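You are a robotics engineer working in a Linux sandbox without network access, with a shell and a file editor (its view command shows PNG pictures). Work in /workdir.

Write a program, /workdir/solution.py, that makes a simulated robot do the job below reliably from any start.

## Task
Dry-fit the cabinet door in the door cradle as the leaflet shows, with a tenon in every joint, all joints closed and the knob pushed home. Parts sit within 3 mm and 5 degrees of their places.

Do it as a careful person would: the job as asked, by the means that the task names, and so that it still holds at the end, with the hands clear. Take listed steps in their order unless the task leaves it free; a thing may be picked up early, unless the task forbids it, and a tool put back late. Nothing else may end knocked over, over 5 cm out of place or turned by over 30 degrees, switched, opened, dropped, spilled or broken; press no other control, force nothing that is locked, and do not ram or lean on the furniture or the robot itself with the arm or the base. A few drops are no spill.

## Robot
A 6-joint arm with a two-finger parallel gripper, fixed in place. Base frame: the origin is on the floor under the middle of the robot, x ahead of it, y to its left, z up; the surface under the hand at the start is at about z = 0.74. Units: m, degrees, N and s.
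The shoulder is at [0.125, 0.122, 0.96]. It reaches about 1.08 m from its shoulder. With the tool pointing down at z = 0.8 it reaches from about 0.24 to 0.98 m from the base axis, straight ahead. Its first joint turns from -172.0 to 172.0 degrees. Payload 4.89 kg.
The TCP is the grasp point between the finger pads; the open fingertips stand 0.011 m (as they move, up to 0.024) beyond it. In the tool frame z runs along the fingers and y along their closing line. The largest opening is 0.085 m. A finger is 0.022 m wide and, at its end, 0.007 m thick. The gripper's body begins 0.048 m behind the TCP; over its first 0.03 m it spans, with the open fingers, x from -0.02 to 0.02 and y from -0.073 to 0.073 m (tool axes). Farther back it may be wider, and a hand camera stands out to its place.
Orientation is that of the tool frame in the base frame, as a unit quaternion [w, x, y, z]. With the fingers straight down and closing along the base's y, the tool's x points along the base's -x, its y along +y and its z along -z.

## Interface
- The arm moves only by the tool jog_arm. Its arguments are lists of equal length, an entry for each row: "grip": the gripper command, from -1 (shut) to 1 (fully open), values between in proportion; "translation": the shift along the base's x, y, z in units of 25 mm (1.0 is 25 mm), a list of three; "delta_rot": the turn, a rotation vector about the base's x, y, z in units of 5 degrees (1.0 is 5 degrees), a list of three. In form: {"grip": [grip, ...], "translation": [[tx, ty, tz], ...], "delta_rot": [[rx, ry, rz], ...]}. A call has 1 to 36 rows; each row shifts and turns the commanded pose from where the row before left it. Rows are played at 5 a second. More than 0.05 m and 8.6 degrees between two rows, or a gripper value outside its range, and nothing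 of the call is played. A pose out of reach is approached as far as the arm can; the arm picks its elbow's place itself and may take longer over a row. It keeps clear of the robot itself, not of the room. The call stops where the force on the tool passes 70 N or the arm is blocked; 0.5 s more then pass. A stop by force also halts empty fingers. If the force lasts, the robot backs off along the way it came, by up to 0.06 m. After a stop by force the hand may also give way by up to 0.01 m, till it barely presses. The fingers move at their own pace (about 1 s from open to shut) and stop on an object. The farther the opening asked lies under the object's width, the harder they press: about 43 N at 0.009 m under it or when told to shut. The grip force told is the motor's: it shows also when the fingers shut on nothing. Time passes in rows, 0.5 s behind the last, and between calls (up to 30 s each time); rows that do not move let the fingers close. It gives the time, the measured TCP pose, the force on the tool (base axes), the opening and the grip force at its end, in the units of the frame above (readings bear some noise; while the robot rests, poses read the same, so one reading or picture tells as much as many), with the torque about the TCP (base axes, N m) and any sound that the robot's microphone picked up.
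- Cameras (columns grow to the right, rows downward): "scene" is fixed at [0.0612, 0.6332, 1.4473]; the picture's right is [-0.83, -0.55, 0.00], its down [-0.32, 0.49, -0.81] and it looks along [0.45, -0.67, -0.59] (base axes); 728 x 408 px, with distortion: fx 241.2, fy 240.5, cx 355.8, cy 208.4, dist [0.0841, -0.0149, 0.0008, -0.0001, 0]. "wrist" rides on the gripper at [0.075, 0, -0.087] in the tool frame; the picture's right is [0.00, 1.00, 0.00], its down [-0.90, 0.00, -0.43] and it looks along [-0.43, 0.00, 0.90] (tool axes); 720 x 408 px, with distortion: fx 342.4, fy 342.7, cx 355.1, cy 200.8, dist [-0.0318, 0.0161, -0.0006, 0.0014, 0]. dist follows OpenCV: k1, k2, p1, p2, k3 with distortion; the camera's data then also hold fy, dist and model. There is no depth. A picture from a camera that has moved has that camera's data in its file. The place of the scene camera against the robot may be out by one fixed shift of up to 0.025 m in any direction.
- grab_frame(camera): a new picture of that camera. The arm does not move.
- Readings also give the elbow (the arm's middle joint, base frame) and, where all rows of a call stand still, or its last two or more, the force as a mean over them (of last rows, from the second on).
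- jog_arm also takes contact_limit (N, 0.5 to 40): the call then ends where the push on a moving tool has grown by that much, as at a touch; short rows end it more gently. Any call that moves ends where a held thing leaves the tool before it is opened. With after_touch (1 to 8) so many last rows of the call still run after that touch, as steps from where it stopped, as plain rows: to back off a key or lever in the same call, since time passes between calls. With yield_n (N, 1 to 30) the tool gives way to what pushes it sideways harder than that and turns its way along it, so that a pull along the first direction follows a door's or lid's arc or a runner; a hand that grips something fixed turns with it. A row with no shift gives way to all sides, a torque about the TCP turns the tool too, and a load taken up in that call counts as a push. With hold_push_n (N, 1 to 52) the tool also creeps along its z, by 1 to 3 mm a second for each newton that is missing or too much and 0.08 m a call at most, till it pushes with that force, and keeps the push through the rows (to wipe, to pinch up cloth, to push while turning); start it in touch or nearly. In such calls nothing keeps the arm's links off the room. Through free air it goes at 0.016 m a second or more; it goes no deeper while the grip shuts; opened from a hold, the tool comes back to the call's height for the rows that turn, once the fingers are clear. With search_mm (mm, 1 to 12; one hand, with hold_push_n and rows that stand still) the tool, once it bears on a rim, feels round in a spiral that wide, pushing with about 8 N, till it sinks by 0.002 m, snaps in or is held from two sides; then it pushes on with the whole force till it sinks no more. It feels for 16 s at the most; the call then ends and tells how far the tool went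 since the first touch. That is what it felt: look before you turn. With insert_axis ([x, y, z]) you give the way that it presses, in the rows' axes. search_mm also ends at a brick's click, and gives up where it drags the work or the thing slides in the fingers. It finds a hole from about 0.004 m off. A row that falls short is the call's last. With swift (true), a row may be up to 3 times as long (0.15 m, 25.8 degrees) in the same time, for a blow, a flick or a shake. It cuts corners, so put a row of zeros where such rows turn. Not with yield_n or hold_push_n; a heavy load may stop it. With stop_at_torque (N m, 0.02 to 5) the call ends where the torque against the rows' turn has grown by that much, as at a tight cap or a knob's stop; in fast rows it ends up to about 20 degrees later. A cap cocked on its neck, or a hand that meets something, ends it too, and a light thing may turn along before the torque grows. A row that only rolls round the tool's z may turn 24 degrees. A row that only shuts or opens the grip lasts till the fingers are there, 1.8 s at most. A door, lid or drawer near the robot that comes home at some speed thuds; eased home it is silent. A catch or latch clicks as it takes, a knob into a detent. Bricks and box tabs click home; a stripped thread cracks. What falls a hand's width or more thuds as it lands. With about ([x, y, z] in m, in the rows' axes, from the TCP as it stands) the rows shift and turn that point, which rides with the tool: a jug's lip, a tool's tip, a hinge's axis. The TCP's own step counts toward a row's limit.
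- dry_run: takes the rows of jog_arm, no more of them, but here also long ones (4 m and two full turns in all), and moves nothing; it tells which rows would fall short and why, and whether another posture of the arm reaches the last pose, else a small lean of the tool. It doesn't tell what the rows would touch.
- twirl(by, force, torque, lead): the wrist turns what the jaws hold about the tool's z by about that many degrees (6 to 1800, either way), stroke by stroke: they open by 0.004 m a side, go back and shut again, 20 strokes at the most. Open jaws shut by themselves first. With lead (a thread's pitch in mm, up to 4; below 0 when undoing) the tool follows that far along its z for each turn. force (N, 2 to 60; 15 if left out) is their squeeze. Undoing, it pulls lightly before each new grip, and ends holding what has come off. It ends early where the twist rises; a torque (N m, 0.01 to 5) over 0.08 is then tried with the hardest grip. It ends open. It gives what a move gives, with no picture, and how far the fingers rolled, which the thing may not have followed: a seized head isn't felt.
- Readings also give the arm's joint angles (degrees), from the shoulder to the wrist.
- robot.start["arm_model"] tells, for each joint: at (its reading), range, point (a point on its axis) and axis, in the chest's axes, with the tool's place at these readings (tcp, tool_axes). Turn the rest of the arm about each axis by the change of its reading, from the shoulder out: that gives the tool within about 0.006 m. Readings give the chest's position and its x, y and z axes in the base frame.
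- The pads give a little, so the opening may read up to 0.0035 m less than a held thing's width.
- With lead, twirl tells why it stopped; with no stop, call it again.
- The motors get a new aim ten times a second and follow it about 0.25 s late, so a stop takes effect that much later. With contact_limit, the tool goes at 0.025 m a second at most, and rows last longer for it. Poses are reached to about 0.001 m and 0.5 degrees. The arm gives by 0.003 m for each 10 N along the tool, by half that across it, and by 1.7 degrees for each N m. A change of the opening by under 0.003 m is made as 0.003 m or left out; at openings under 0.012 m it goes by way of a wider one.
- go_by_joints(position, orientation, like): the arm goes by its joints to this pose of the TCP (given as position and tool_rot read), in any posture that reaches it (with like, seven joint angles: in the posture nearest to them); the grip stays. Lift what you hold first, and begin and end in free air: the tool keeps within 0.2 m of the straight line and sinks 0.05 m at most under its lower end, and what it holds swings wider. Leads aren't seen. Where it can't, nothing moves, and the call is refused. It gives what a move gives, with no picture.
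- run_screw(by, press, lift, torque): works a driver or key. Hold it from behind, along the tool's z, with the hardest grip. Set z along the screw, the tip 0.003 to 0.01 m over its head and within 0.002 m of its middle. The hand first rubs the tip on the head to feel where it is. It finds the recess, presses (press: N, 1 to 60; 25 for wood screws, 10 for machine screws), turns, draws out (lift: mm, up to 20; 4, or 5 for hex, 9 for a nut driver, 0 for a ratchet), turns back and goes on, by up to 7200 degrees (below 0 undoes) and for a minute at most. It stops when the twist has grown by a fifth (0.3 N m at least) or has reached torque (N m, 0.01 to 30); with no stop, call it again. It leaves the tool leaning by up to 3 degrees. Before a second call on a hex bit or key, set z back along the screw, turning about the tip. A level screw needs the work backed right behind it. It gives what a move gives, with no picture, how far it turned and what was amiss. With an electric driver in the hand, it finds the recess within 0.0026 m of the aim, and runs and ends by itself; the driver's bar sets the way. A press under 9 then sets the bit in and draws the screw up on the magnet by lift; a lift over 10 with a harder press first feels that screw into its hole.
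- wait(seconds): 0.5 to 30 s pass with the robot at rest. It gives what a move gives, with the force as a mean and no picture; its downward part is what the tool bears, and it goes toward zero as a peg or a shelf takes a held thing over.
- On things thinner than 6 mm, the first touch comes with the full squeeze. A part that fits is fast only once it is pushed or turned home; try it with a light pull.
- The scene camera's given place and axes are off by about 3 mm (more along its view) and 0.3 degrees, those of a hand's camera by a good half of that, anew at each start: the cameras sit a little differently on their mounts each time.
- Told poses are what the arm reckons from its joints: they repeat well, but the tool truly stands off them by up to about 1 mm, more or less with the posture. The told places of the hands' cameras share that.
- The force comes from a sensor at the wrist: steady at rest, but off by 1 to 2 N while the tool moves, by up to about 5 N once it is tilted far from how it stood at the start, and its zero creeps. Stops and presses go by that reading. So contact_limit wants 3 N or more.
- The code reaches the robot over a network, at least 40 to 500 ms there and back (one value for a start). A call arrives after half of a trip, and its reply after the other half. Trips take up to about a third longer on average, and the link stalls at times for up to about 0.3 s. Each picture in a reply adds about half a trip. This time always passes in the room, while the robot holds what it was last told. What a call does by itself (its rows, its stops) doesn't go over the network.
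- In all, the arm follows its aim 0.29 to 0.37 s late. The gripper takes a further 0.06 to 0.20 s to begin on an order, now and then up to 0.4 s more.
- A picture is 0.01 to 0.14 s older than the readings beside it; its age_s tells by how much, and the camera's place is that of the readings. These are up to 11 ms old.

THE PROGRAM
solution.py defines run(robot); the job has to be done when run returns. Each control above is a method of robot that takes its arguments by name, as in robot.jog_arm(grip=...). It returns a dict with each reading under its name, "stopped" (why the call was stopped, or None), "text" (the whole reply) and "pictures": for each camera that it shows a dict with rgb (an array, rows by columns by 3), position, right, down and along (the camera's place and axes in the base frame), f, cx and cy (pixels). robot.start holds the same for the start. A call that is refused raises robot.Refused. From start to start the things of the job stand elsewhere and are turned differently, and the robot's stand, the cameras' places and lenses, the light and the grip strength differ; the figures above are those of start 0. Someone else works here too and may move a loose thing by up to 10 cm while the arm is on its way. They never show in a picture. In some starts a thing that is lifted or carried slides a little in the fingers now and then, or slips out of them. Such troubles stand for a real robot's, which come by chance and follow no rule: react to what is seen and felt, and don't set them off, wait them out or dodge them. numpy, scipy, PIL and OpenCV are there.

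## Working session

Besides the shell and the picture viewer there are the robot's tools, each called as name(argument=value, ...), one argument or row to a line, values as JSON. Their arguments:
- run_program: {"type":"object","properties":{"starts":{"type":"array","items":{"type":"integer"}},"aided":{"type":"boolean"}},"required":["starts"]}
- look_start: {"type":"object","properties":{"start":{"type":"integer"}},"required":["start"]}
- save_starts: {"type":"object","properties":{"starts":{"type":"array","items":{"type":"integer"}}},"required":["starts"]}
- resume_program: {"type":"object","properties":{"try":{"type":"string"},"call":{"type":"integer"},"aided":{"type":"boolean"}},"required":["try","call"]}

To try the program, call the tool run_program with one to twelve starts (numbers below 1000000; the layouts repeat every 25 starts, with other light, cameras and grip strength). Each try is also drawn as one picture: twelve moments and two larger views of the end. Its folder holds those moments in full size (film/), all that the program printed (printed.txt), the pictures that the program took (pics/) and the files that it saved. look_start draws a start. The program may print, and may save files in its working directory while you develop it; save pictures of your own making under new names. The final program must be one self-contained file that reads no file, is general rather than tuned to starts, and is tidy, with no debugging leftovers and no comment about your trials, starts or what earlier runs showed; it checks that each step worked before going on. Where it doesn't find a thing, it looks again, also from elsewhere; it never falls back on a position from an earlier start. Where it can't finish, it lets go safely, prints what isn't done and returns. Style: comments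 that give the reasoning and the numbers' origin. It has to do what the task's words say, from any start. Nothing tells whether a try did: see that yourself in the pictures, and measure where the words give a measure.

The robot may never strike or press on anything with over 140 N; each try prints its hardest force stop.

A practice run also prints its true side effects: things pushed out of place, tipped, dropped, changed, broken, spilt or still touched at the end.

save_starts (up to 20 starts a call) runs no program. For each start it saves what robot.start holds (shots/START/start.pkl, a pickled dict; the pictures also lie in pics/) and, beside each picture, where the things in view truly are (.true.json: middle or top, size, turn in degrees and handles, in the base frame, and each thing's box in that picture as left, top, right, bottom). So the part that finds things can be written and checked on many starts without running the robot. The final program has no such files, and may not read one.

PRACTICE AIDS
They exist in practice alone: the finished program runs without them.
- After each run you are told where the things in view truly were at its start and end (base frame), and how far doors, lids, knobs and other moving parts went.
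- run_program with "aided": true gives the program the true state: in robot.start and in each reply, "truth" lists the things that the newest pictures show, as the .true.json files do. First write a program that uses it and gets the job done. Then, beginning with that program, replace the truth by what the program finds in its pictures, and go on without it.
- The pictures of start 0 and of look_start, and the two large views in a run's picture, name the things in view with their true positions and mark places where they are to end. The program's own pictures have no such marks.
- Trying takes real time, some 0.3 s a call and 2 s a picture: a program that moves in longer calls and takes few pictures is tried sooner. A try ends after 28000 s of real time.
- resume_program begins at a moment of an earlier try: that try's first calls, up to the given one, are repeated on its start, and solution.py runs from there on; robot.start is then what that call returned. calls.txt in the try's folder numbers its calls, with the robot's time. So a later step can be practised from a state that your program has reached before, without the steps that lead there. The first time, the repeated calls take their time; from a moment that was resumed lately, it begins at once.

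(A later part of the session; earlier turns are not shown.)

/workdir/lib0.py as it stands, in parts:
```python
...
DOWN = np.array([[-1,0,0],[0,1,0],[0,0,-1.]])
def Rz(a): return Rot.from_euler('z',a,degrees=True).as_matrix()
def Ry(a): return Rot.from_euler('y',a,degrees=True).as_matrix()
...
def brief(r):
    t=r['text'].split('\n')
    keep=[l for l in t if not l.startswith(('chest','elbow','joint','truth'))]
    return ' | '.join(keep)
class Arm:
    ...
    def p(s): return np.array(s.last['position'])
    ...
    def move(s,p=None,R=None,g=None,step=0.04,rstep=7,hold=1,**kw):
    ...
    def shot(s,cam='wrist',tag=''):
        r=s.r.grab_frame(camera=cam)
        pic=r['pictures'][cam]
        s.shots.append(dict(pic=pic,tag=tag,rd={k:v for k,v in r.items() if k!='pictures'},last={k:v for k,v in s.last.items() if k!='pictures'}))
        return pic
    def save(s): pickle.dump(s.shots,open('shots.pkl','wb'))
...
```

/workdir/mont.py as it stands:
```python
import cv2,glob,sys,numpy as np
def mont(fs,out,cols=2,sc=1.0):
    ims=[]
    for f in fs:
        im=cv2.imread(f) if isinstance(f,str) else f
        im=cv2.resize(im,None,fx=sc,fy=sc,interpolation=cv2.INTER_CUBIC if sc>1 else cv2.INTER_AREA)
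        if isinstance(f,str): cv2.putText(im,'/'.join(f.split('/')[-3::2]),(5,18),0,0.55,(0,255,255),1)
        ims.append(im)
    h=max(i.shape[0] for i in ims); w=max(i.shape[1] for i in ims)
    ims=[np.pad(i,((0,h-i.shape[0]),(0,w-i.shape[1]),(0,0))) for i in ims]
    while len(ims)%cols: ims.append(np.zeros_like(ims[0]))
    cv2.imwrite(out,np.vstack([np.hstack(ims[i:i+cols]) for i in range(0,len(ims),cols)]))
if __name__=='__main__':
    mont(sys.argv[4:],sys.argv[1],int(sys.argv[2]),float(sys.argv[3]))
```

run_program(
  starts=[0],
  aided=true,
)

```text
start 0: the program ran to its end; ended at 274 s after 136 calls; force stops 0; side effects: none; picture: runs/005_start0/film.png
truly, at the start (base frame, m): plain door stile middle [0.817, -0.089, 0.762], turned 100.0 degrees; bored door stile middle [0.524, -0.125, 0.762], turned 96.0 degrees; door end rail middle [0.55, 0.08, 0.795], turned 67.0 degrees; beech tenon middle [0.706, -0.358, 0.772], turned -71.0 degrees; beech tenon middle [0.779, -0.401, 0.772], turned -71.0 degrees; twin-grooved rail middle [0.551, 0.352, 0.795], turned -156.0 degrees; beech tenon middle [0.727, -0.419, 0.772], turned -71.0 degrees; door end rail middle [0.893, 0.206, 0.795], turned -136.0 degrees; beech tenon middle [0.758, -0.34, 0.772], turned -71.0 degrees; walnut door panel middle [0.71, 0.2, 0.81], turned -90.0 degrees; walnut door panel middle [0.77, 0.2, 0.81], turned -90.0 degrees; walnut door knob middle [0.607, -0.161, 0.76], turned 156.0 degrees; tenon block middle [0.74, -0.38, 0.752], turned -71.0 degrees; rail stand middle [0.65, 0.2, 0.752], turned -90.0 degrees; cabinet door leaflet middle [1.001, -0.071, 0.873], turned -94.0 degrees
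truly, at the end (base frame, m): plain door stile middle [0.817, -0.089, 0.762], turned 100.0 degrees; bored door stile middle [0.524, -0.125, 0.762], turned 96.0 degrees; door end rail middle [0.55, 0.08, 0.795], turned 67.0 degrees; twin-grooved rail middle [0.551, 0.352, 0.795], turned -156.0 degrees; door end rail middle [0.893, 0.206, 0.795], turned -136.0 degrees; walnut door panel middle [0.71, 0.2, 0.81], turned -90.0 degrees; walnut door panel middle [0.77, 0.2, 0.81], turned -90.0 degrees; walnut door knob middle [0.607, -0.161, 0.76], turned 156.0 degrees; tenon block middle [0.74, -0.38, 0.752], turned -71.0 degrees; rail stand middle [0.65, 0.2, 0.752], turned -90.0 degrees; cabinet door leaflet middle [1.001, -0.071, 0.873], turned -94.0 degrees
.18  0.29 -0.16] time_s: 250.2 | position: [0.6072, -0.1396, 0.813] | tool_rot: [0.168, 0.687, 0.686, -0.172] | wrist_force: [-0.3, 0.7, -0.2] | mean force: [-0.06, 0.55, -0.34] | ft_torque: [-0.11, -0.07, 0.02] | grip_width: 0.0852 | finger_force: 0.0
err [-0.4  0.3 -0.4] [-0.1  -0.06  0.1 ] time_s: 252.8 | position: [0.6068, -0.1393, 0.9496] | tool_rot: [0.169, 0.686, 0.686, -0.172] | wrist_force: [-0.4, 0.6, -0.6] | ft_torque: [-0.13, -0.06, 0.01] | grip_width: 0.0852 | finger_force: 0.2
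err [-0.1  0.6 -0.3] [0.14 0.07 0.09] time_s: 257.1 | position: [0.6367, -0.1604, 0.9497] | tool_rot: [-0.217, -0.001, 0.976, 0.001] | wrist_force: [-0.8, -0.3, 0.8] | ft_torque: [-0.03, -0.16, 0.0] | grip_width: 0.0852 | finger_force: 0.1
err [-0.2  0.   0. ] [ 0.   -0.18  0.  ] time_s: 259.3 | position: [0.6366, -0.161, 0.7995] | tool_rot: [-0.215, 0.0, 0.977, 0.0] | wrist_force: [-0.4, -0.6, 0.7] | mean force: [0.17, -0.77, 0.18] | ft_torque: [0.05, -0.1, 0.0] | grip_width: 0.0852 | finger_force: 0.0
err [0.1 0.2 0.2] [0. 0. 0.] time_s: 261.8 | position: [0.6367, -0.1608, 0.9502] | tool_rot: [-0.215, 0.0, 0.977, 0.0] | wrist_force: [-0.1, -0.3, 0.2] | ft_torque: [-0.02, -0.03, -0.02] | grip_width: 0.0852 | finger_force: 0.0
err [ 0.8 -0.3  0.1] [-0.2   0.1   0.11] time_s: 264.3 | position: [0.5875, -0.1253, 0.9501] | tool_rot: [-0.501, 0.0, 0.866, -0.002] | wrist_force: [-0.2, -1.4, 1.3] | ft_torque: [0.03, -0.16, -0.16] | grip_width: 0.0852 | finger_force: 0.1
err [-0.6  0.3 -0.2] [0.16 0.   0.04] time_s: 266.7 | position: [0.5861, -0.1247, 0.7853] | tool_rot: [-0.5, -0.001, 0.866, 0.001] | wrist_force: [-0.5, -1.6, 1.5] | mean force: [-0.18, -1.72, 0.81] | ft_torque: [0.03, -0.22, -0.17] | grip_width: 0.0852 | finger_force: 0.1
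err [0.2 0.1 0.5] [ 0.  -0.1 -0. ] time_s: 269.4 | position: [0.5863, -0.1246, 0.9505] | tool_rot: [-0.499, -0.001, 0.866, 0.001] | wrist_force: [-0.3, -1.4, 0.9] | ft_torque: [0.01, -0.13, -0.16] | grip_width: 0.0852 | finger_force: 0.0
err [-0.6  0.5 -0.7] [ 0.11 -0.08 -0.04] time_s: 271.3 | position: [0.5981, -0.1245, 0.9493] | tool_rot: [-0.382, 0.0, 0.924, 0.001] | wrist_force: [-0.6, -1.1, 0.9] | ft_torque: [0.04, -0.15, -0.08] | grip_width: 0.0852 | finger_force: 0.1
err [ 0.2 -0.7  0. ] [ 0.   -0.08  0.  ] time_s: 273.2 | position: [0.5989, -0.1257, 0.8832] | tool_rot: [-0.382, 0.0, 0.924, 0.0] | wrist_force: [-0.4, -1.2, 1.2] | mean force: [0.08, -1.4, 0.57] | ft_torque: [0.04, -0.18, -0.09] | grip_width: 0.0852 | finger_force: 0.1
```

```bash
cd /workdir; ls runs/005_start0; grep skip runs/005_start0/printed.txt; python3 -c "
import pickle,cv2,numpy as np
from mont import mont
S=pickle.load(open('runs/005_start0/shots.pkl','rb'))
print([(i,s['tag']) for i,s in enumerate(S)])
print(S[0]['rd'].keys(), S[0]['last'].keys())
def crop(i,w=100,h=70,sc=3.8,c=(355,200)):
    im=S[i]['pic']['rgb'][c[1]-h:c[1]+h,c[0]-w:c[0]+w,::-1]
    im=cv2.resize(im,None,fx=sc,fy=sc,interpolation=cv2.INTER_CUBIC); cv2.putText(im,str(i),(5,20),0,0.7,(0,255,255),2); return im
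idx=[i for i,s in enumerate(S) if s['tag'] in('stile','rail','twin')]
mont([crop(i,sc=2.5) for i in idx[3:]],'/tmp/m0.png',3)
idx=[i for i,s in enumerate(S) if s['tag'] in('tenon','knob','bored')]
mont([crop(i,sc=2.5) for i in idx],'/tmp/m1.png',3)
"
```

```text
calls.txt
film
film.png
pics
printed.txt
shots.pkl
solution.py
[(0, 'cradle'), (1, 'cradle'), (2, 'cradle'), (3, 'cradleA'), (4, 'cradleA'), (5, 'cradleA'), (6, 'cradleB'), (7, 'cradleB'), (8, 'cradleB'), (9, 'stile'), (10, 'stile'), (11, 'stile'), (12, 'stile'), (13, 'stile'), (14, 'stile'), (15, 'rail'), (16, 'rail'), (17, 'rail'), (18, 'rail'), (19, 'twin'), (20, 'twin'), (21, 'twin'), (22, 'panel'), (23, 'panel'), (24, 'tenon'), (25, 'tenon'), (26, 'tenon'), (27, 'tenon'), (28, 'knob'), (29, 'knob'), (30, 'knob'), (31, 'bored'), (32, 'bored')]
dict_keys(['stopped', 'text', 'taken', 'truth']) dict_keys(['stopped', 'text', 'time_s', 'position', 'tool_rot', 'wrist_force', 'mean force', 'ft_torque', 'grip_width', 'finger_force', 'joint angles', 'elbow', "joints allow a turn about the tool's z of", 'chest position', 'chest axes', 'truth'])
```

View /tmp/m0.png

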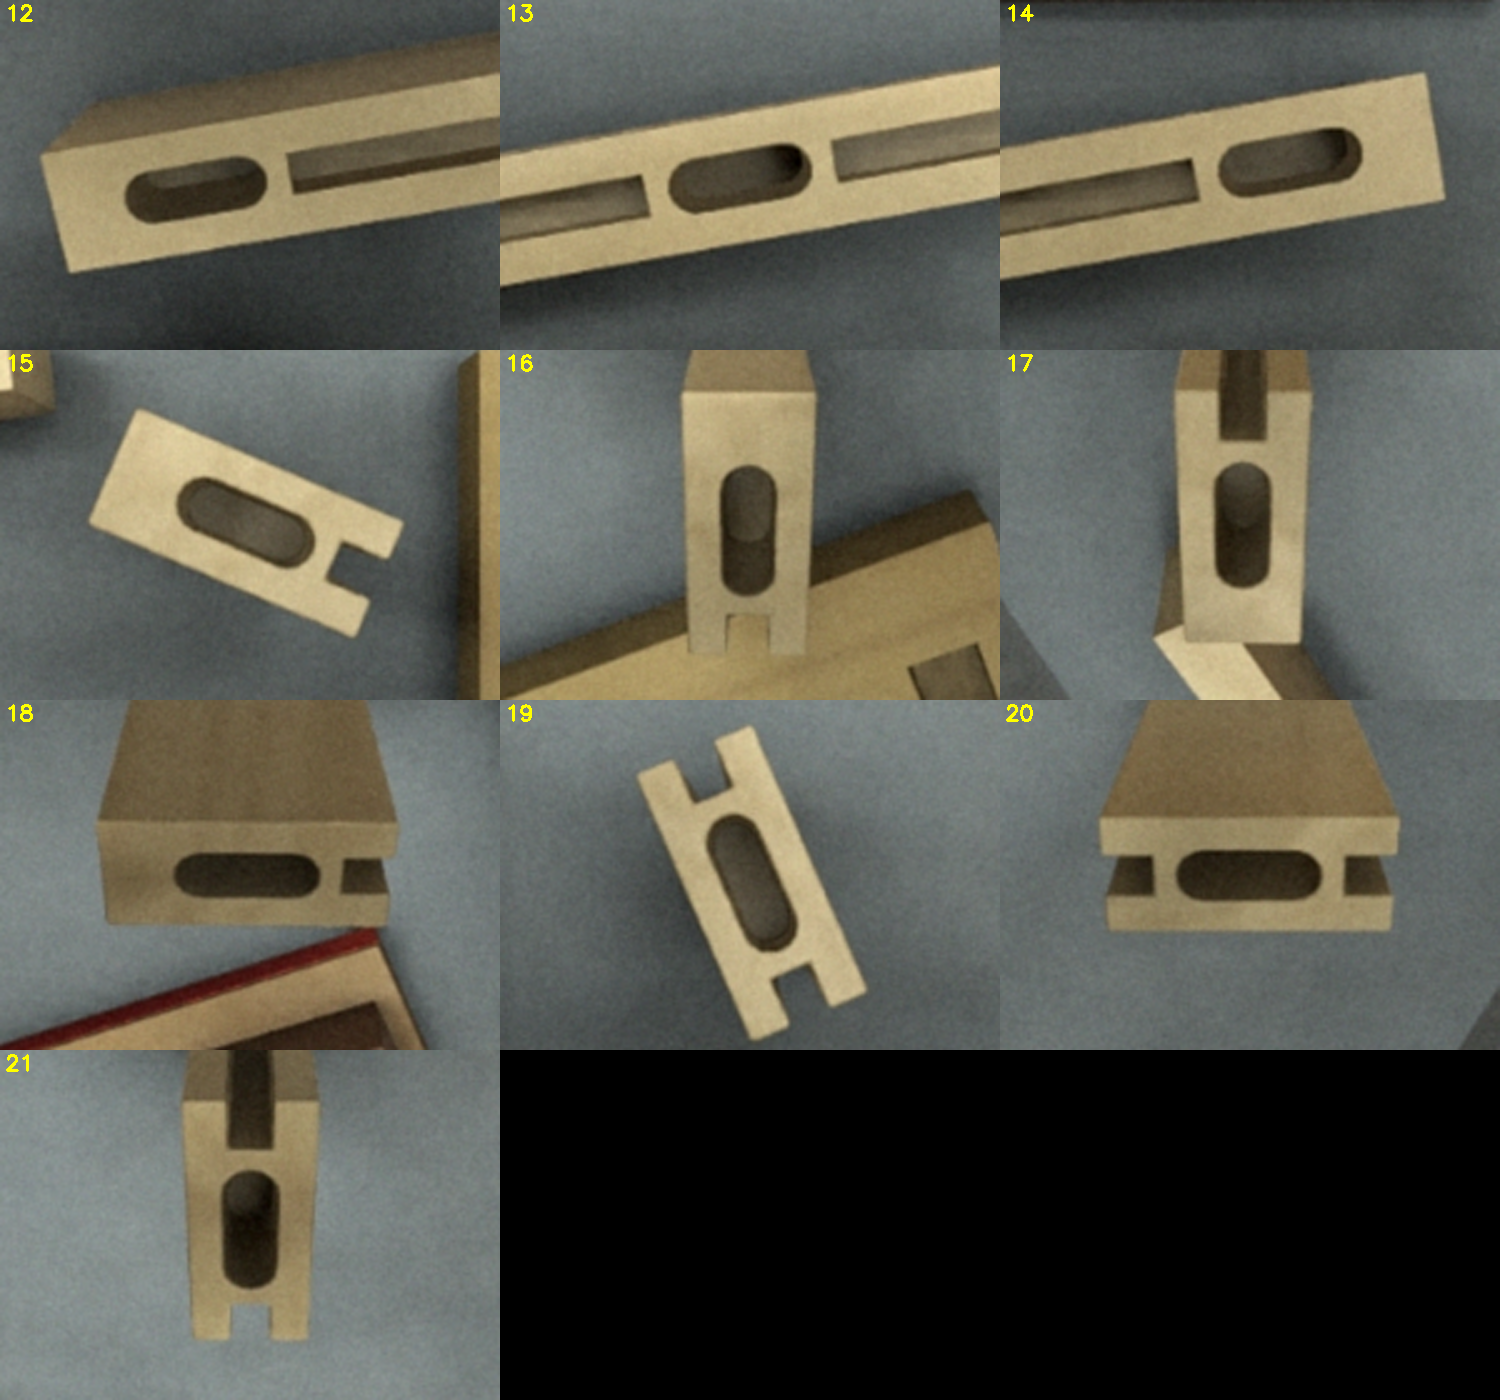

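View /tmp/m1.png

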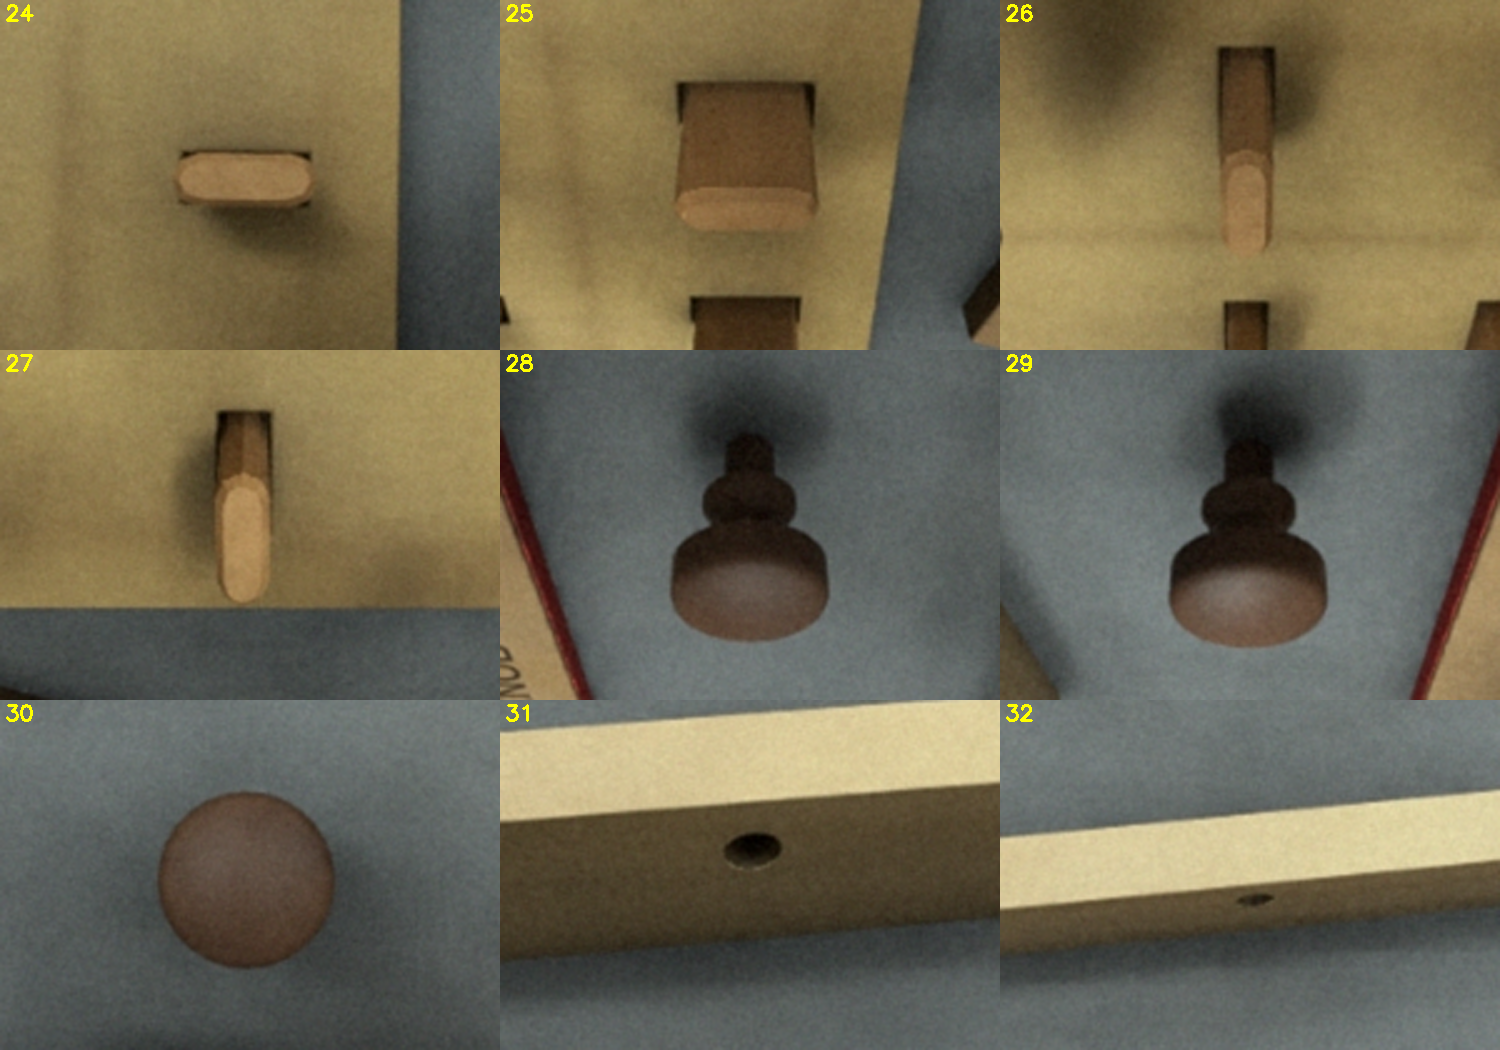

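```bash
cd /workdir; cat > geo.py <<'E'
import numpy as np, cv2, pickle
from scipy.spatial.transform import Rotation as Rot
from scipy.ndimage import map_coordinates
from lib0 import Rz
class Cam:
    def __init__(s,pic):
        s.pic=pic; s.c=np.array(pic['position']); R=np.array([pic['right'],pic['down'],pic['along']]).T
        u,_,v=np.linalg.svd(R); s.R=u@v
        s.img=cv2.GaussianBlur(pic['rgb'].astype(np.float32),(0,0),0.6)
    def proj(s,P,he=np.zeros(6),dv=np.zeros(3)):
        X=(P-s.c-dv)@s.R-he[:3]; X=X@Rot.from_rotvec(he[3:]).as_matrix()
        x=X[:,0]/X[:,2]; y=X[:,1]/X[:,2]; r=x*x+y*y; k1,k2,p1,p2,k3=s.pic['dist']
        k=1+r*(k1+r*(k2+r*k3))
        return np.c_[s.pic['f']*(x*k+2*p1*x*y+p2*(r+2*x*x))+s.pic['cx'], s.pic['fy']*(y*k+p1*(r+2*y*y)+2*p2*x*y)+s.pic['cy']]
FM=np.zeros((408,720),np.uint8)
cv2.fillPoly(FM,[np.array([[0,350],[90,345],[140,325],[200,247],[235,247],[245,300],[205,408],[0,408]]),np.array([[720,350],[620,345],[570,325],[510,247],[475,247],[465,300],[505,408],[720,408]])],1)
def seg(a,b,n,n1,n2=None):
    a=np.array(a,float);b=np.array(b,float); t=(np.arange(n)+0.5)/n*0.9+0.05
    d=(b-a)/np.linalg.norm(b-a)
    return np.c_[a+t[:,None]*(b-a),np.tile(d,(n,1)),np.tile(n1,(n,1)),np.tile(n1 if n2 is None else n2,(n,1))]
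def poly(pts,z,ns,side=True):
    o=[]
    for i,(a,b) in enumerate(zip(pts,pts[1:]+pts[:1])):
        if ns[i]: o.append(seg([*a,z],[*b,z],ns[i],[0,0,1]))
    return np.vstack(o)
def rect(x0,x1,w,z,nl,nw): return poly([(x0,-w/2),(x1,-w/2),(x1,w/2),(x0,w/2)],z,[nl,nw,nl,nw])
def stadium(x,l,w,z):
    r=w/2;o=[seg([x-l/2+r,s*r,z],[x+l/2-r,s*r,z],8,[0,0,1]) for s in(-1,1)]
    for s in(-1,1):
        a=np.radians(np.linspace(-70,70,7))
        o.append(np.c_[x+s*(l/2-r+r*np.cos(a)),r*np.sin(a),z+0*a,-s*np.sin(a),np.cos(a),0*a,np.tile([0,0,1,0,0,1],(7,1))])
    return np.vstack(o)
def measure(cam,uv,nr,rad):
    t=np.arange(-rad-1,rad+1.01,0.5); tg=np.c_[-nr[:,1],nr[:,0]]
    prof=0
    for o in(-1,0,1):
        q=(uv[:,None]+t[None,:,None]*nr[:,None]+o*tg[:,None]).astype(np.float32)
        prof=prof+cv2.remap(cam.img,q[...,0],q[...,1],cv2.INTER_CUBIC)/3
    g=np.linalg.norm(prof[:,2:]-prof[:,:-2],axis=2); t=t[1:-1]
    pk=np.zeros_like(g); pk[:,1:-1]=np.where((g[:,1:-1]>=g[:,2:])&(g[:,1:-1]>g[:,:-2]),g[:,1:-1],0)
    i=np.clip((pk*np.exp(-0.5*(t/(0.7*rad))**2)).argmax(1),1,len(t)-2); k=np.arange(len(uv))
    a,b,c=g[k,i-1],g[k,i],g[k,i+1]
    return t[i]+0.25*(a-c)/np.minimum(a-2*b+c,-1e-6),pk[k,i]
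def fit(P,free,model,views,rads=(10,6,4,3,2,2),prior={}):
    def pack(): return np.array([P[k] for k in free])
    def he(Q): return np.array([Q[k] for k in('hx','hy','hz','ha','hb','hc')])
    for rad in rads:
        obs=[]
        M=model(P)
        for vi,(cam,names) in enumerate(views):
            dv=np.array([P.get(f'v{vi}{a}',0) for a in 'xyz'])
            for nm in names:
                E=M[nm]; uv=cam.proj(E[:,:3],he(P),dv); u2=cam.proj(E[:,:3]+1e-4*E[:,3:6],he(P),dv); d=u2-uv; d/=np.linalg.norm(d,axis=1)[:,None]; nr=np.c_[-d[:,1],d[:,0]]
                v=cam.c-E[:,:3]
                ok=((v*E[:,6:9]).sum(1)>0)|((v*E[:,9:]).sum(1)>0)
                ok&=(uv[:,0]>8)&(uv[:,0]<712)&(uv[:,1]>8)&(uv[:,1]<400)&(-v@cam.R[:,2]>0.03)
                ok[ok]&=FM[uv[ok,1].astype(int),uv[ok,0].astype(int)]==0
                idx=np.where(ok)[0]
                if not len(idx): continue
                o,s=measure(cam,uv[idx],nr[idx],rad); g=s>5
                obs.append((vi,nm,idx[g],uv[idx[g]]+o[g,None]*nr[idx[g]],nr[idx[g]]))
        def res(x):
            Q=dict(P);Q.update(zip(free,x));M=model(Q);r=[]
            for vi,nm,idx,t,nr in obs:
                r.append(((views[vi][0].proj(M[nm][idx,:3],he(Q),np.array([Q.get(f'v{vi}{a}',0) for a in 'xyz']))-t)*nr).sum(1))
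            return np.concatenate(r)
        x=pack(); r=res(x); J=np.array([(res(x+1e-6*e)-r)/1e-6 for e in np.eye(len(x))]).T
        pw=np.array([0.6/prior.get(k,10) for k in free]); dx=np.zeros(len(x))
        for it in range(10):
            w=1/(1+((r+J@dx)/(rad/6))**2)
            dx=-np.linalg.solve(J.T@(J*w[:,None])+np.diag(pw**2),J.T@(w*r)+pw**2*np.array([P[k] if k in prior else 0 for k in free]))
        P.update(zip(free,x+dx))
    r=res(pack()); print('n',len(r),'med',np.median(abs(r)))
    return obs
def place(E,x,y,yaw,z=0):
    R=Rz(np.degrees(yaw)); o=np.hstack([E[:,i:i+3]@R.T for i in(0,3,6,9)]); o[:,:3]+=[x,y,z]; return o
def draw(cam,E,P,vi,sc=2):
    im=cv2.resize(cam.pic['rgb'][...,::-1],None,fx=sc,fy=sc,interpolation=cv2.INTER_CUBIC)
    for u in cam.proj(E[:,:3],np.array([P[k] for k in('hx','hy','hz','ha','hb','hc')]),np.array([P.get(f'v{vi}{a}',0) for a in 'xyz'])):
        if abs(u).max()<2000: cv2.circle(im,(int((u[0]+.5)*sc),int((u[1]+.5)*sc)),1,(0,255,0),-1)
    return im
E
cat > g1.py <<'E'
from geo import *
from mont import mont
S=pickle.load(open('runs/005_start0/shots.pkl','rb'))
P=dict(hx=0,hy=0,hz=0,ha=0,hb=0,hc=0,cx=.71,cy=-.1,ca=np.pi/2,pl=.36,pw=.11,pz=.752,bo=.171,bi=.105,bw=.069,bz=.777,sw=.021,sl=.1505,
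 sx=.817,sy=-.089,sa=np.radians(100),L=.3,W=.02,sz=.785,mx=.127,ml=.0226,mw=.0086,g0=.015,g1=.112,gw=.007,
 rx=.55,ry=.08,ra=np.radians(67),rl=.046,rw=.02,rz=.85,rml=.0226,rmw=.0086,rg=.015,rgw=.007,rmx=0,tx=.551,ty=.352,ta=np.radians(-156))
def model(Q):
    class q: pass
    q.__dict__; q=type('q',(),Q); M={}
    o=[rect(-q.pl/2,q.pl/2,q.pw,q.pz,40,0)]
    for s in(-1,1):
        o.append(poly([(s*a,b) for a,b in [(q.bi,-q.bw/2),(q.bo,-q.bw/2),(q.bo,q.bw/2),(q.bi,q.bw/2),(q.bi,q.sw/2),(q.sl,q.sw/2),(q.sl,-q.sw/2),(q.bi,-q.sw/2)]],q.bz,[16,16,16,8,16,8,16,8]))
        for t in(-1,1): o.append(seg([s*q.pl/2,t*.04,q.pz],[s*q.pl/2,t*.054,q.pz],6,[0,0,1]))
    M['cradle']=place(np.vstack(o),q.cx,q.cy,q.ca)
    o=[rect(-q.L/2,q.L/2,q.W,q.sz,60,10)]+[stadium(k*q.mx,q.ml,q.mw,q.sz) for k in(-1,0,1)]+[rect(s*q.g0,s*q.g1,q.gw,q.sz,20,4) for s in(-1,1)]
    M['stile']=place(np.vstack(o),q.sx,q.sy,q.sa)
    l,w,g,h=q.rl/2,q.rw/2,q.rg,q.rgw/2
    o=[poly([(-l,-w),(l,-w),(l,-h),(g,-h),(g,h),(l,h),(l,w),(-l,w)],q.rz,[16,4,4,4,4,4,16,8]),stadium(q.rmx,q.rml,q.rmw,q.rz)]
    M['rail']=place(np.vstack(o),q.rx,q.ry,q.ra)
    o=[poly([(-l,-w),(l,-w),(l,-h),(g,-h),(g,h),(l,h),(l,w),(-l,w),(-l,h),(-g,h),(-g,-h),(-l,-h)],q.rz,[16,4,4,4,4,4]*2),stadium(0,q.rml,q.rmw,q.rz)]
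    M['twin']=place(np.vstack(o),q.tx,q.ty,q.ta)
    return M
views=[(Cam(s['pic']),[s['tag'].rstrip('AB')]) for s in S[:22]]
base=['hx','hy','hz','ha','hb','hc','cx','cy','ca','sx','sy','sa','rx','ry','ra','tx','ty','ta']
prior=dict(hx=.003,hy=.003,hz=.003,ha=.004,hb=.004,hc=.004)
fit(P,base,model,views,rads=(12,10,8,6),prior=prior)
fit(P,list(P),model,views,rads=(6,5,4,3,2,2),prior=prior)
print({k:round(v*1000,2) for k,v in P.items()})
for vi in range(len(views)):
    for a in 'xyz': P[f'v{vi}{a}']=0; prior[f'v{vi}{a}']=.0004
fit(P,list(P),model,views,rads=(3,2,2),prior=prior)
print({k:round(float(v)*1000,2) for k,v in P.items() if k[0]!='v'})
print(np.round([[P[f'v{vi}{a}']*1000 for vi in range(len(views))] for a in 'xyz'],1))
M=model(P); mont([draw(views[i][0],M[views[i][1][0]],P,i,1) for i in(0,5,10,16)],'/tmp/m0.png',2)
pickle.dump(P,open('P0.pkl','wb'))
E
python3 g1.py | sed 's/np.float64//g'
```

```text
n 3756 med 0.3817290535190092
n 3769 med 0.1489722456848484
{'hx': (0.39), 'hy': (-0.13), 'hz': (0.4), 'ha': (-0.19), 'hb': (1.57), 'hc': (2.28), 'cx': (709.84), 'cy': (-99.97), 'ca': (1570.9), 'pl': (359.58), 'pw': (109.62), 'pz': (752.78), 'bo': (171.44), 'bi': (105.18), 'bw': (67.88), 'bz': (775.03), 'sw': (22.05), 'sl': (151.05), 'sx': (816.88), 'sy': (-88.8), 'sa': (1747.84), 'L': (299.91), 'W': (20.16), 'sz': (786.21), 'mx': (127.01), 'ml': (22.61), 'mw': (8.58), 'g0': (14.95), 'g1': (112.01), 'gw': (6.91), 'rx': (549.57), 'ry': (80.23), 'ra': (1161.19), 'rl': (45.78), 'rw': (19.76), 'rz': (850.71), 'rml': (22.91), 'rmw': (8.74), 'rg': (14.95), 'rgw': (7.07), 'rmx': (0.02), 'tx': (550.99), 'ty': (352.07), 'ta': (-2730.74)}
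n 3767 med 0.10555666466849625
{'hx': 0.37, 'hy': -0.07, 'hz': 0.52, 'ha': 0.12, 'hb': 1.69, 'hc': 2.2, 'cx': 709.83, 'cy': -99.92, 'ca': 1571.14, 'pl': 359.75, 'pw': 109.61, 'pz': 752.69, 'bo': 171.6, 'bi': 105.24, 'bw': 67.92, 'bz': 774.91, 'sw': 22.05, 'sl': 150.91, 'sx': 816.92, 'sy': -88.78, 'sa': 1747.92, 'L': 299.98, 'W': 20.17, 'sz': 786.09, 'mx': 127.03, 'ml': 22.61, 'mw': 8.59, 'g0': 14.95, 'g1': 112.03, 'gw': 6.92, 'rx': 549.55, 'ry': 80.3, 'ra': 1160.89, 'rl': 45.78, 'rw': 19.77, 'rz': 850.65, 'rml': 22.89, 'rmw': 8.77, 'rg': 14.92, 'rgw': 7.02, 'rmx': 0.0, 'tx': 550.94, 'ty': 352.08, 'ta': -2730.58}
[[ 0.1  0.1  0.   0.   0.  -0.1 -0.2 -0.1  0.  -0.  -0.1  0.   0.   0.
   0.  -0.1 -0.1  0.1  0.1 -0.1  0.   0.1]
 [ 0.1  0.4 -0.2 -0.1 -0.1 -0.1  0.3 -0.2 -0.1 -0.   0.1 -0.  -0.   0.
   0.   0.1 -0.   0.  -0.1  0.  -0.2  0.2]
 [-0.   0.1 -0.2 -0.1  0.2 -0.1 -0.1 -0.1  0.1 -0.1  0.1 -0.1  0.1  0.
   0.  -0.1  0.2 -0.  -0.3  0.   0.2  0. ]]
```

View /tmp/m0.png

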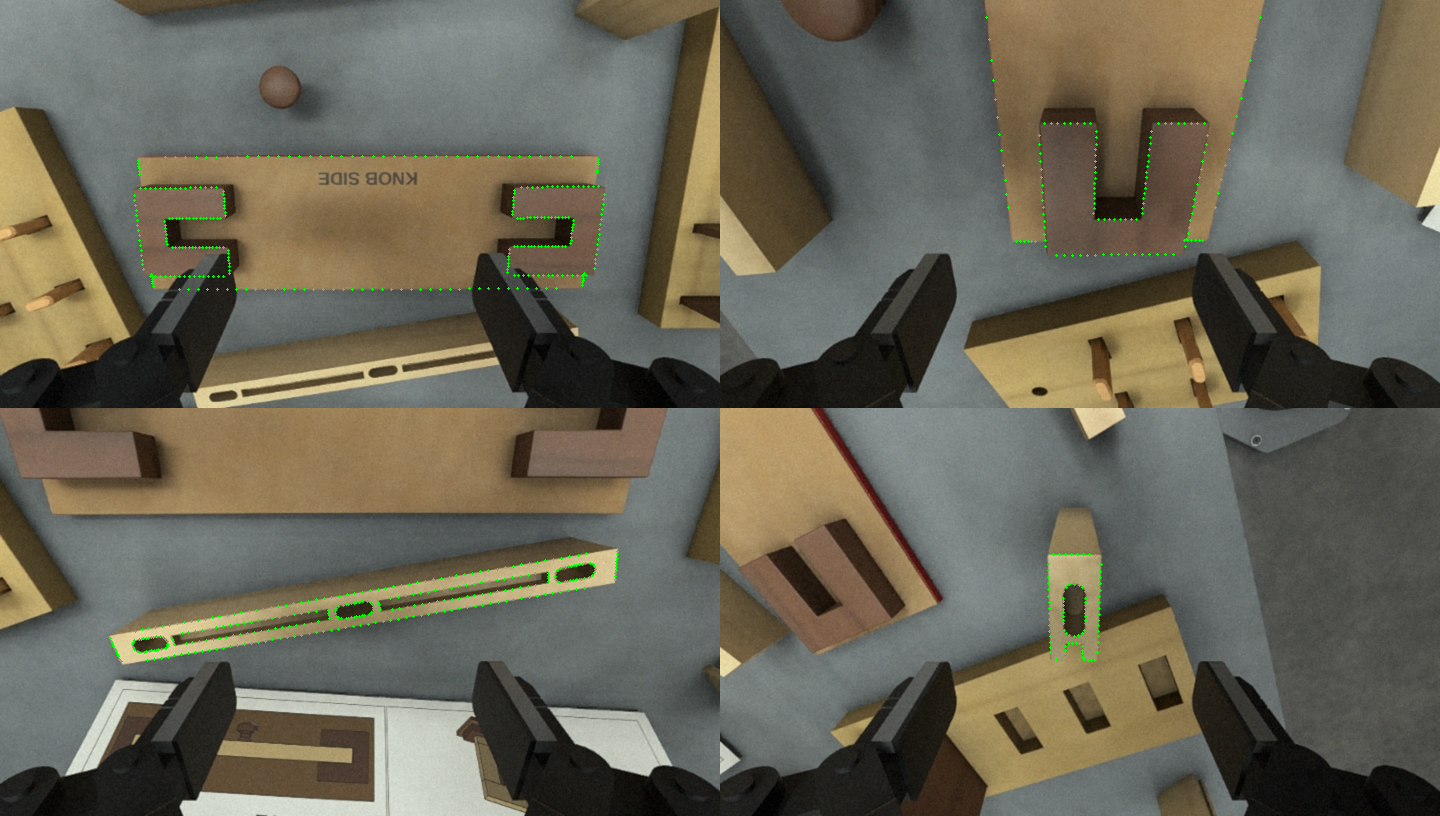

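```bash
cd /workdir; cat >> lib0.py <<'E'
def fine(a,p,R,tol=0.00015):
    a.move(p,R,hold=2)
    for i in range(2):
        if np.linalg.norm(a.p-p)<tol: break
        a.move(p,R,hold=2)
def gw(w): return w/0.0425-1
def grip(a,w):
    a.g=gw(w); a.last=a.r.jog_arm(grip=[a.g]*3,translation=[[0,0,0]]*3,delta_rot=[[0,0,0]]*3); print('grip',brief(a.last))
def rel(a,d,n=1,hold=2,**kw):
    a.last=a.r.jog_arm(grip=[a.g]*(n+hold),translation=[list(np.array(d)/n/0.025)]*n+[[0,0,0]]*hold,delta_rot=[[0,0,0]]*(n+hold),**kw); print('rel',d,brief(a.last))
def T(yaw,tilt=0): return Rz(yaw)@Ry(tilt)@DOWN
def pick(a,p,yaw,w,zs=1.0,tilt=0):
    a.verbose=False
    a.move([a.p[0],a.p[1],zs]); a.move([p[0],p[1],zs],T(yaw,tilt),g=gw(w)); a.move([p[0],p[1],p[2]+0.04],T(yaw,tilt)); a.verbose=True
    fine(a,np.array([p[0],p[1],p[2]+0.04]),T(yaw,tilt)); a.shot(tag='pre')
    rel(a,[0,0,-0.04],4); grip(a,0); rel(a,[0,0,0.04],4); a.shot(tag='held')
    a.verbose=False; a.move([a.p[0],a.p[1],zs]); a.verbose=True
E
cat > main.py <<'E'
def run(robot):
    a=Arm(robot)
    pick(a,[0.8169,-0.0888,0.785],100.14,0.045)
    a.move([0.7098,-0.0999,0.95],T(90)); fine(a,np.array([0.7098,-0.0999,0.825]),T(90)); a.shot(tag='over')
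    rel(a,[0,0,-0.032],8,contact_limit=6); rel(a,[0,0,0],1); a.shot(tag='in')
    grip(a,0.04); rel(a,[0,0,0.05],2); a.shot(tag='after')
    pick(a,[0.706,-0.358,0.801],-71,0.03,zs=0.9)
    a.move([0.7098,-0.0999,0.9],T(-90)); fine(a,np.array([0.7098,-0.0999,0.850]),T(-90)); a.shot(tag='over')
    for k in range(7): rel(a,[0,0,-0.004],2,contact_limit=20)
    a.shot(tag='in')
    grip(a,0.03); rel(a,[0,0,0.04],2); a.shot(tag='after')
    pick(a,[0.5509,0.3521,0.838],23.55,0.045)
    a.move([0.7098,-0.0999,1.0],T(90)); fine(a,np.array([0.7098,-0.0999,0.920]),T(90)); a.shot(tag='over')
    for k in range(7): rel(a,[0,0,-0.004],2,contact_limit=20)
    a.shot(tag='in')
    grip(a,0.04); rel(a,[0,0,0.06],2); a.shot(tag='after')
    a.save()
E
cat lib0.py main.py > solution.py
```

```text
(no output)
```

run_program(
  starts=[0],
  aided=true,
)

```text
start 0: the program ran to its end; ended at 142 s after 79 calls; force stops 0; side effects: none; picture: runs/006_start0/film.png
truly, at the start (base frame, m): plain door stile middle [0.817, -0.089, 0.762], turned 100.0 degrees; bored door stile middle [0.524, -0.125, 0.762], turned 96.0 degrees; door end rail middle [0.55, 0.08, 0.795], turned 67.0 degrees; beech tenon middle [0.706, -0.358, 0.772], turned -71.0 degrees; beech tenon middle [0.779, -0.401, 0.772], turned -71.0 degrees; twin-grooved rail middle [0.551, 0.352, 0.795], turned -156.0 degrees; beech tenon middle [0.727, -0.419, 0.772], turned -71.0 degrees; door end rail middle [0.893, 0.206, 0.795], turned -136.0 degrees; beech tenon middle [0.758, -0.34, 0.772], turned -71.0 degrees; walnut door panel middle [0.71, 0.2, 0.81], turned -90.0 degrees; walnut door panel middle [0.77, 0.2, 0.81], turned -90.0 degrees; walnut door knob middle [0.607, -0.161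, 0.76], turned 156.0 degrees; tenon block middle [0.74, -0.38, 0.752], turned -71.0 degrees; rail stand middle [0.65, 0.2, 0.752], turned -90.0 degrees; cabinet door leaflet middle [1.001, -0.071, 0.873], turned -94.0 degrees
truly, at the end (base frame, m): plain door stile middle [0.71, -0.1, 0.774], turned 90.0 degrees; bored door stile middle [0.524, -0.125, 0.762], turned 96.0 degrees; door end rail middle [0.55, 0.08, 0.795], turned 67.0 degrees; twin-grooved rail middle [0.711, -0.1, 0.852], turned -90.0 degrees; door end rail middle [0.893, 0.206, 0.795], turned -136.0 degrees; walnut door panel middle [0.71, 0.2, 0.81], turned -90.0 degrees; walnut door panel middle [0.77, 0.2, 0.81], turned -90.0 degrees; walnut door knob middle [0.607, -0.161, 0.76], turned 156.0 degrees; cabinet door leaflet middle [1.001, -0.071, 0.873], turned -94.0 degrees; tenon block middle [0.74, -0.38, 0.752], turned -71.0 degrees; rail stand middle [0.65, 0.2, 0.752], turned -90.0 degrees
osition: [0.7105, -0.0992, 0.92] | tool_rot: [-0.002, -0.707, 0.707, -0.003] | wrist_force: [0.0, 0.0, -0.3] | mean force: [-0.1, 0.01, -0.24] | ft_torque: [-0.01, -0.03, 0.0] | grip_width: 0.0201 | finger_force: 43.3
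rel [0, 0, -0.004] time_s: 125.1 | position: [0.7105, -0.0995, 0.9167] | tool_rot: [-0.002, -0.707, 0.707, -0.003] | wrist_force: [-0.1, 0.1, 0.2] | mean force: [-0.06, 0.09, -0.1] | ft_torque: [-0.02, -0.03, 0.02] | grip_width: 0.0201 | finger_force: 43.2
rel [0, 0, -0.004] time_s: 126.9 | position: [0.7105, -0.0994, 0.9126] | tool_rot: [-0.002, -0.707, 0.707, -0.003] | wrist_force: [-0.1, 0.4, -0.3] | mean force: [0.0, 0.29, -0.08] | ft_torque: [-0.07, -0.03, 0.02] | grip_width: 0.0201 | finger_force: 42.6
rel [0, 0, -0.004] time_s: 128.7 | position: [0.7106, -0.0996, 0.9086] | tool_rot: [-0.002, -0.707, 0.707, -0.003] | wrist_force: [-0.3, 0.6, 0.0] | mean force: [-0.33, 0.48, -0.05] | ft_torque: [-0.09, -0.05, 0.01] | grip_width: 0.0201 | finger_force: 42.4
rel [0, 0, -0.004] time_s: 130.5 | position: [0.7104, -0.0994, 0.9045] | tool_rot: [-0.002, -0.707, 0.707, -0.003] | wrist_force: [-0.1, 0.2, 0.0] | mean force: [-0.14, 0.37, -0.12] | ft_torque: [-0.04, -0.01, 0.03] | grip_width: 0.0201 | finger_force: 42.9
rel [0, 0, -0.004] time_s: 132.4 | position: [0.7104, -0.0994, 0.9007] | tool_rot: [-0.002, -0.707, 0.707, -0.003] | wrist_force: [-0.4, 0.3, -0.2] | mean force: [-0.41, 0.32, -0.2] | ft_torque: [-0.06, -0.08, 0.01] | grip_width: 0.0201 | finger_force: 43.3
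rel [0, 0, -0.004] time_s: 134.2 | position: [0.7105, -0.0996, 0.8964] | tool_rot: [-0.002, -0.707, 0.707, -0.003] | wrist_force: [-0.2, 0.4, -0.4] | mean force: [-0.17, 0.24, -0.29] | ft_torque: [-0.06, -0.03, 0.02] | grip_width: 0.0201 | finger_force: 43.3
rel [0, 0, -0.004] time_s: 136.1 | position: [0.7108, -0.0999, 0.8961] | tool_rot: [0.001, 0.707, -0.707, 0.001] | wrist_force: [-1.3, 0.1, 8.6] | mean force: [-1.28, 0.01, 7.98] | ft_torque: [0.12, 0.14, 0.04] | grip_width: 0.0201 | finger_force: 43.0
grip time_s: 139.1 | position: [0.7108, -0.1, 0.8961] | tool_rot: [0.001, 0.707, -0.707, 0.001] | wrist_force: [-0.2, 0.3, 0.2] | mean force: [-0.14, 0.19, 0.34] | ft_torque: [-0.05, -0.03, 0.03] | grip_width: 0.0396 | finger_force: 0.0
rel [0, 0, 0.06] time_s: 140.9 | position: [0.71, -0.0989, 0.9523] | tool_rot: [0.0, -0.707, 0.707, -0.002] | wrist_force: [-0.1, 0.3, 0.0] | mean force: [-0.41, 0.58, 0.4] | ft_torque: [-0.05, 0.0, 0.0] | grip_width: 0.0396 | finger_force: 0.0
```

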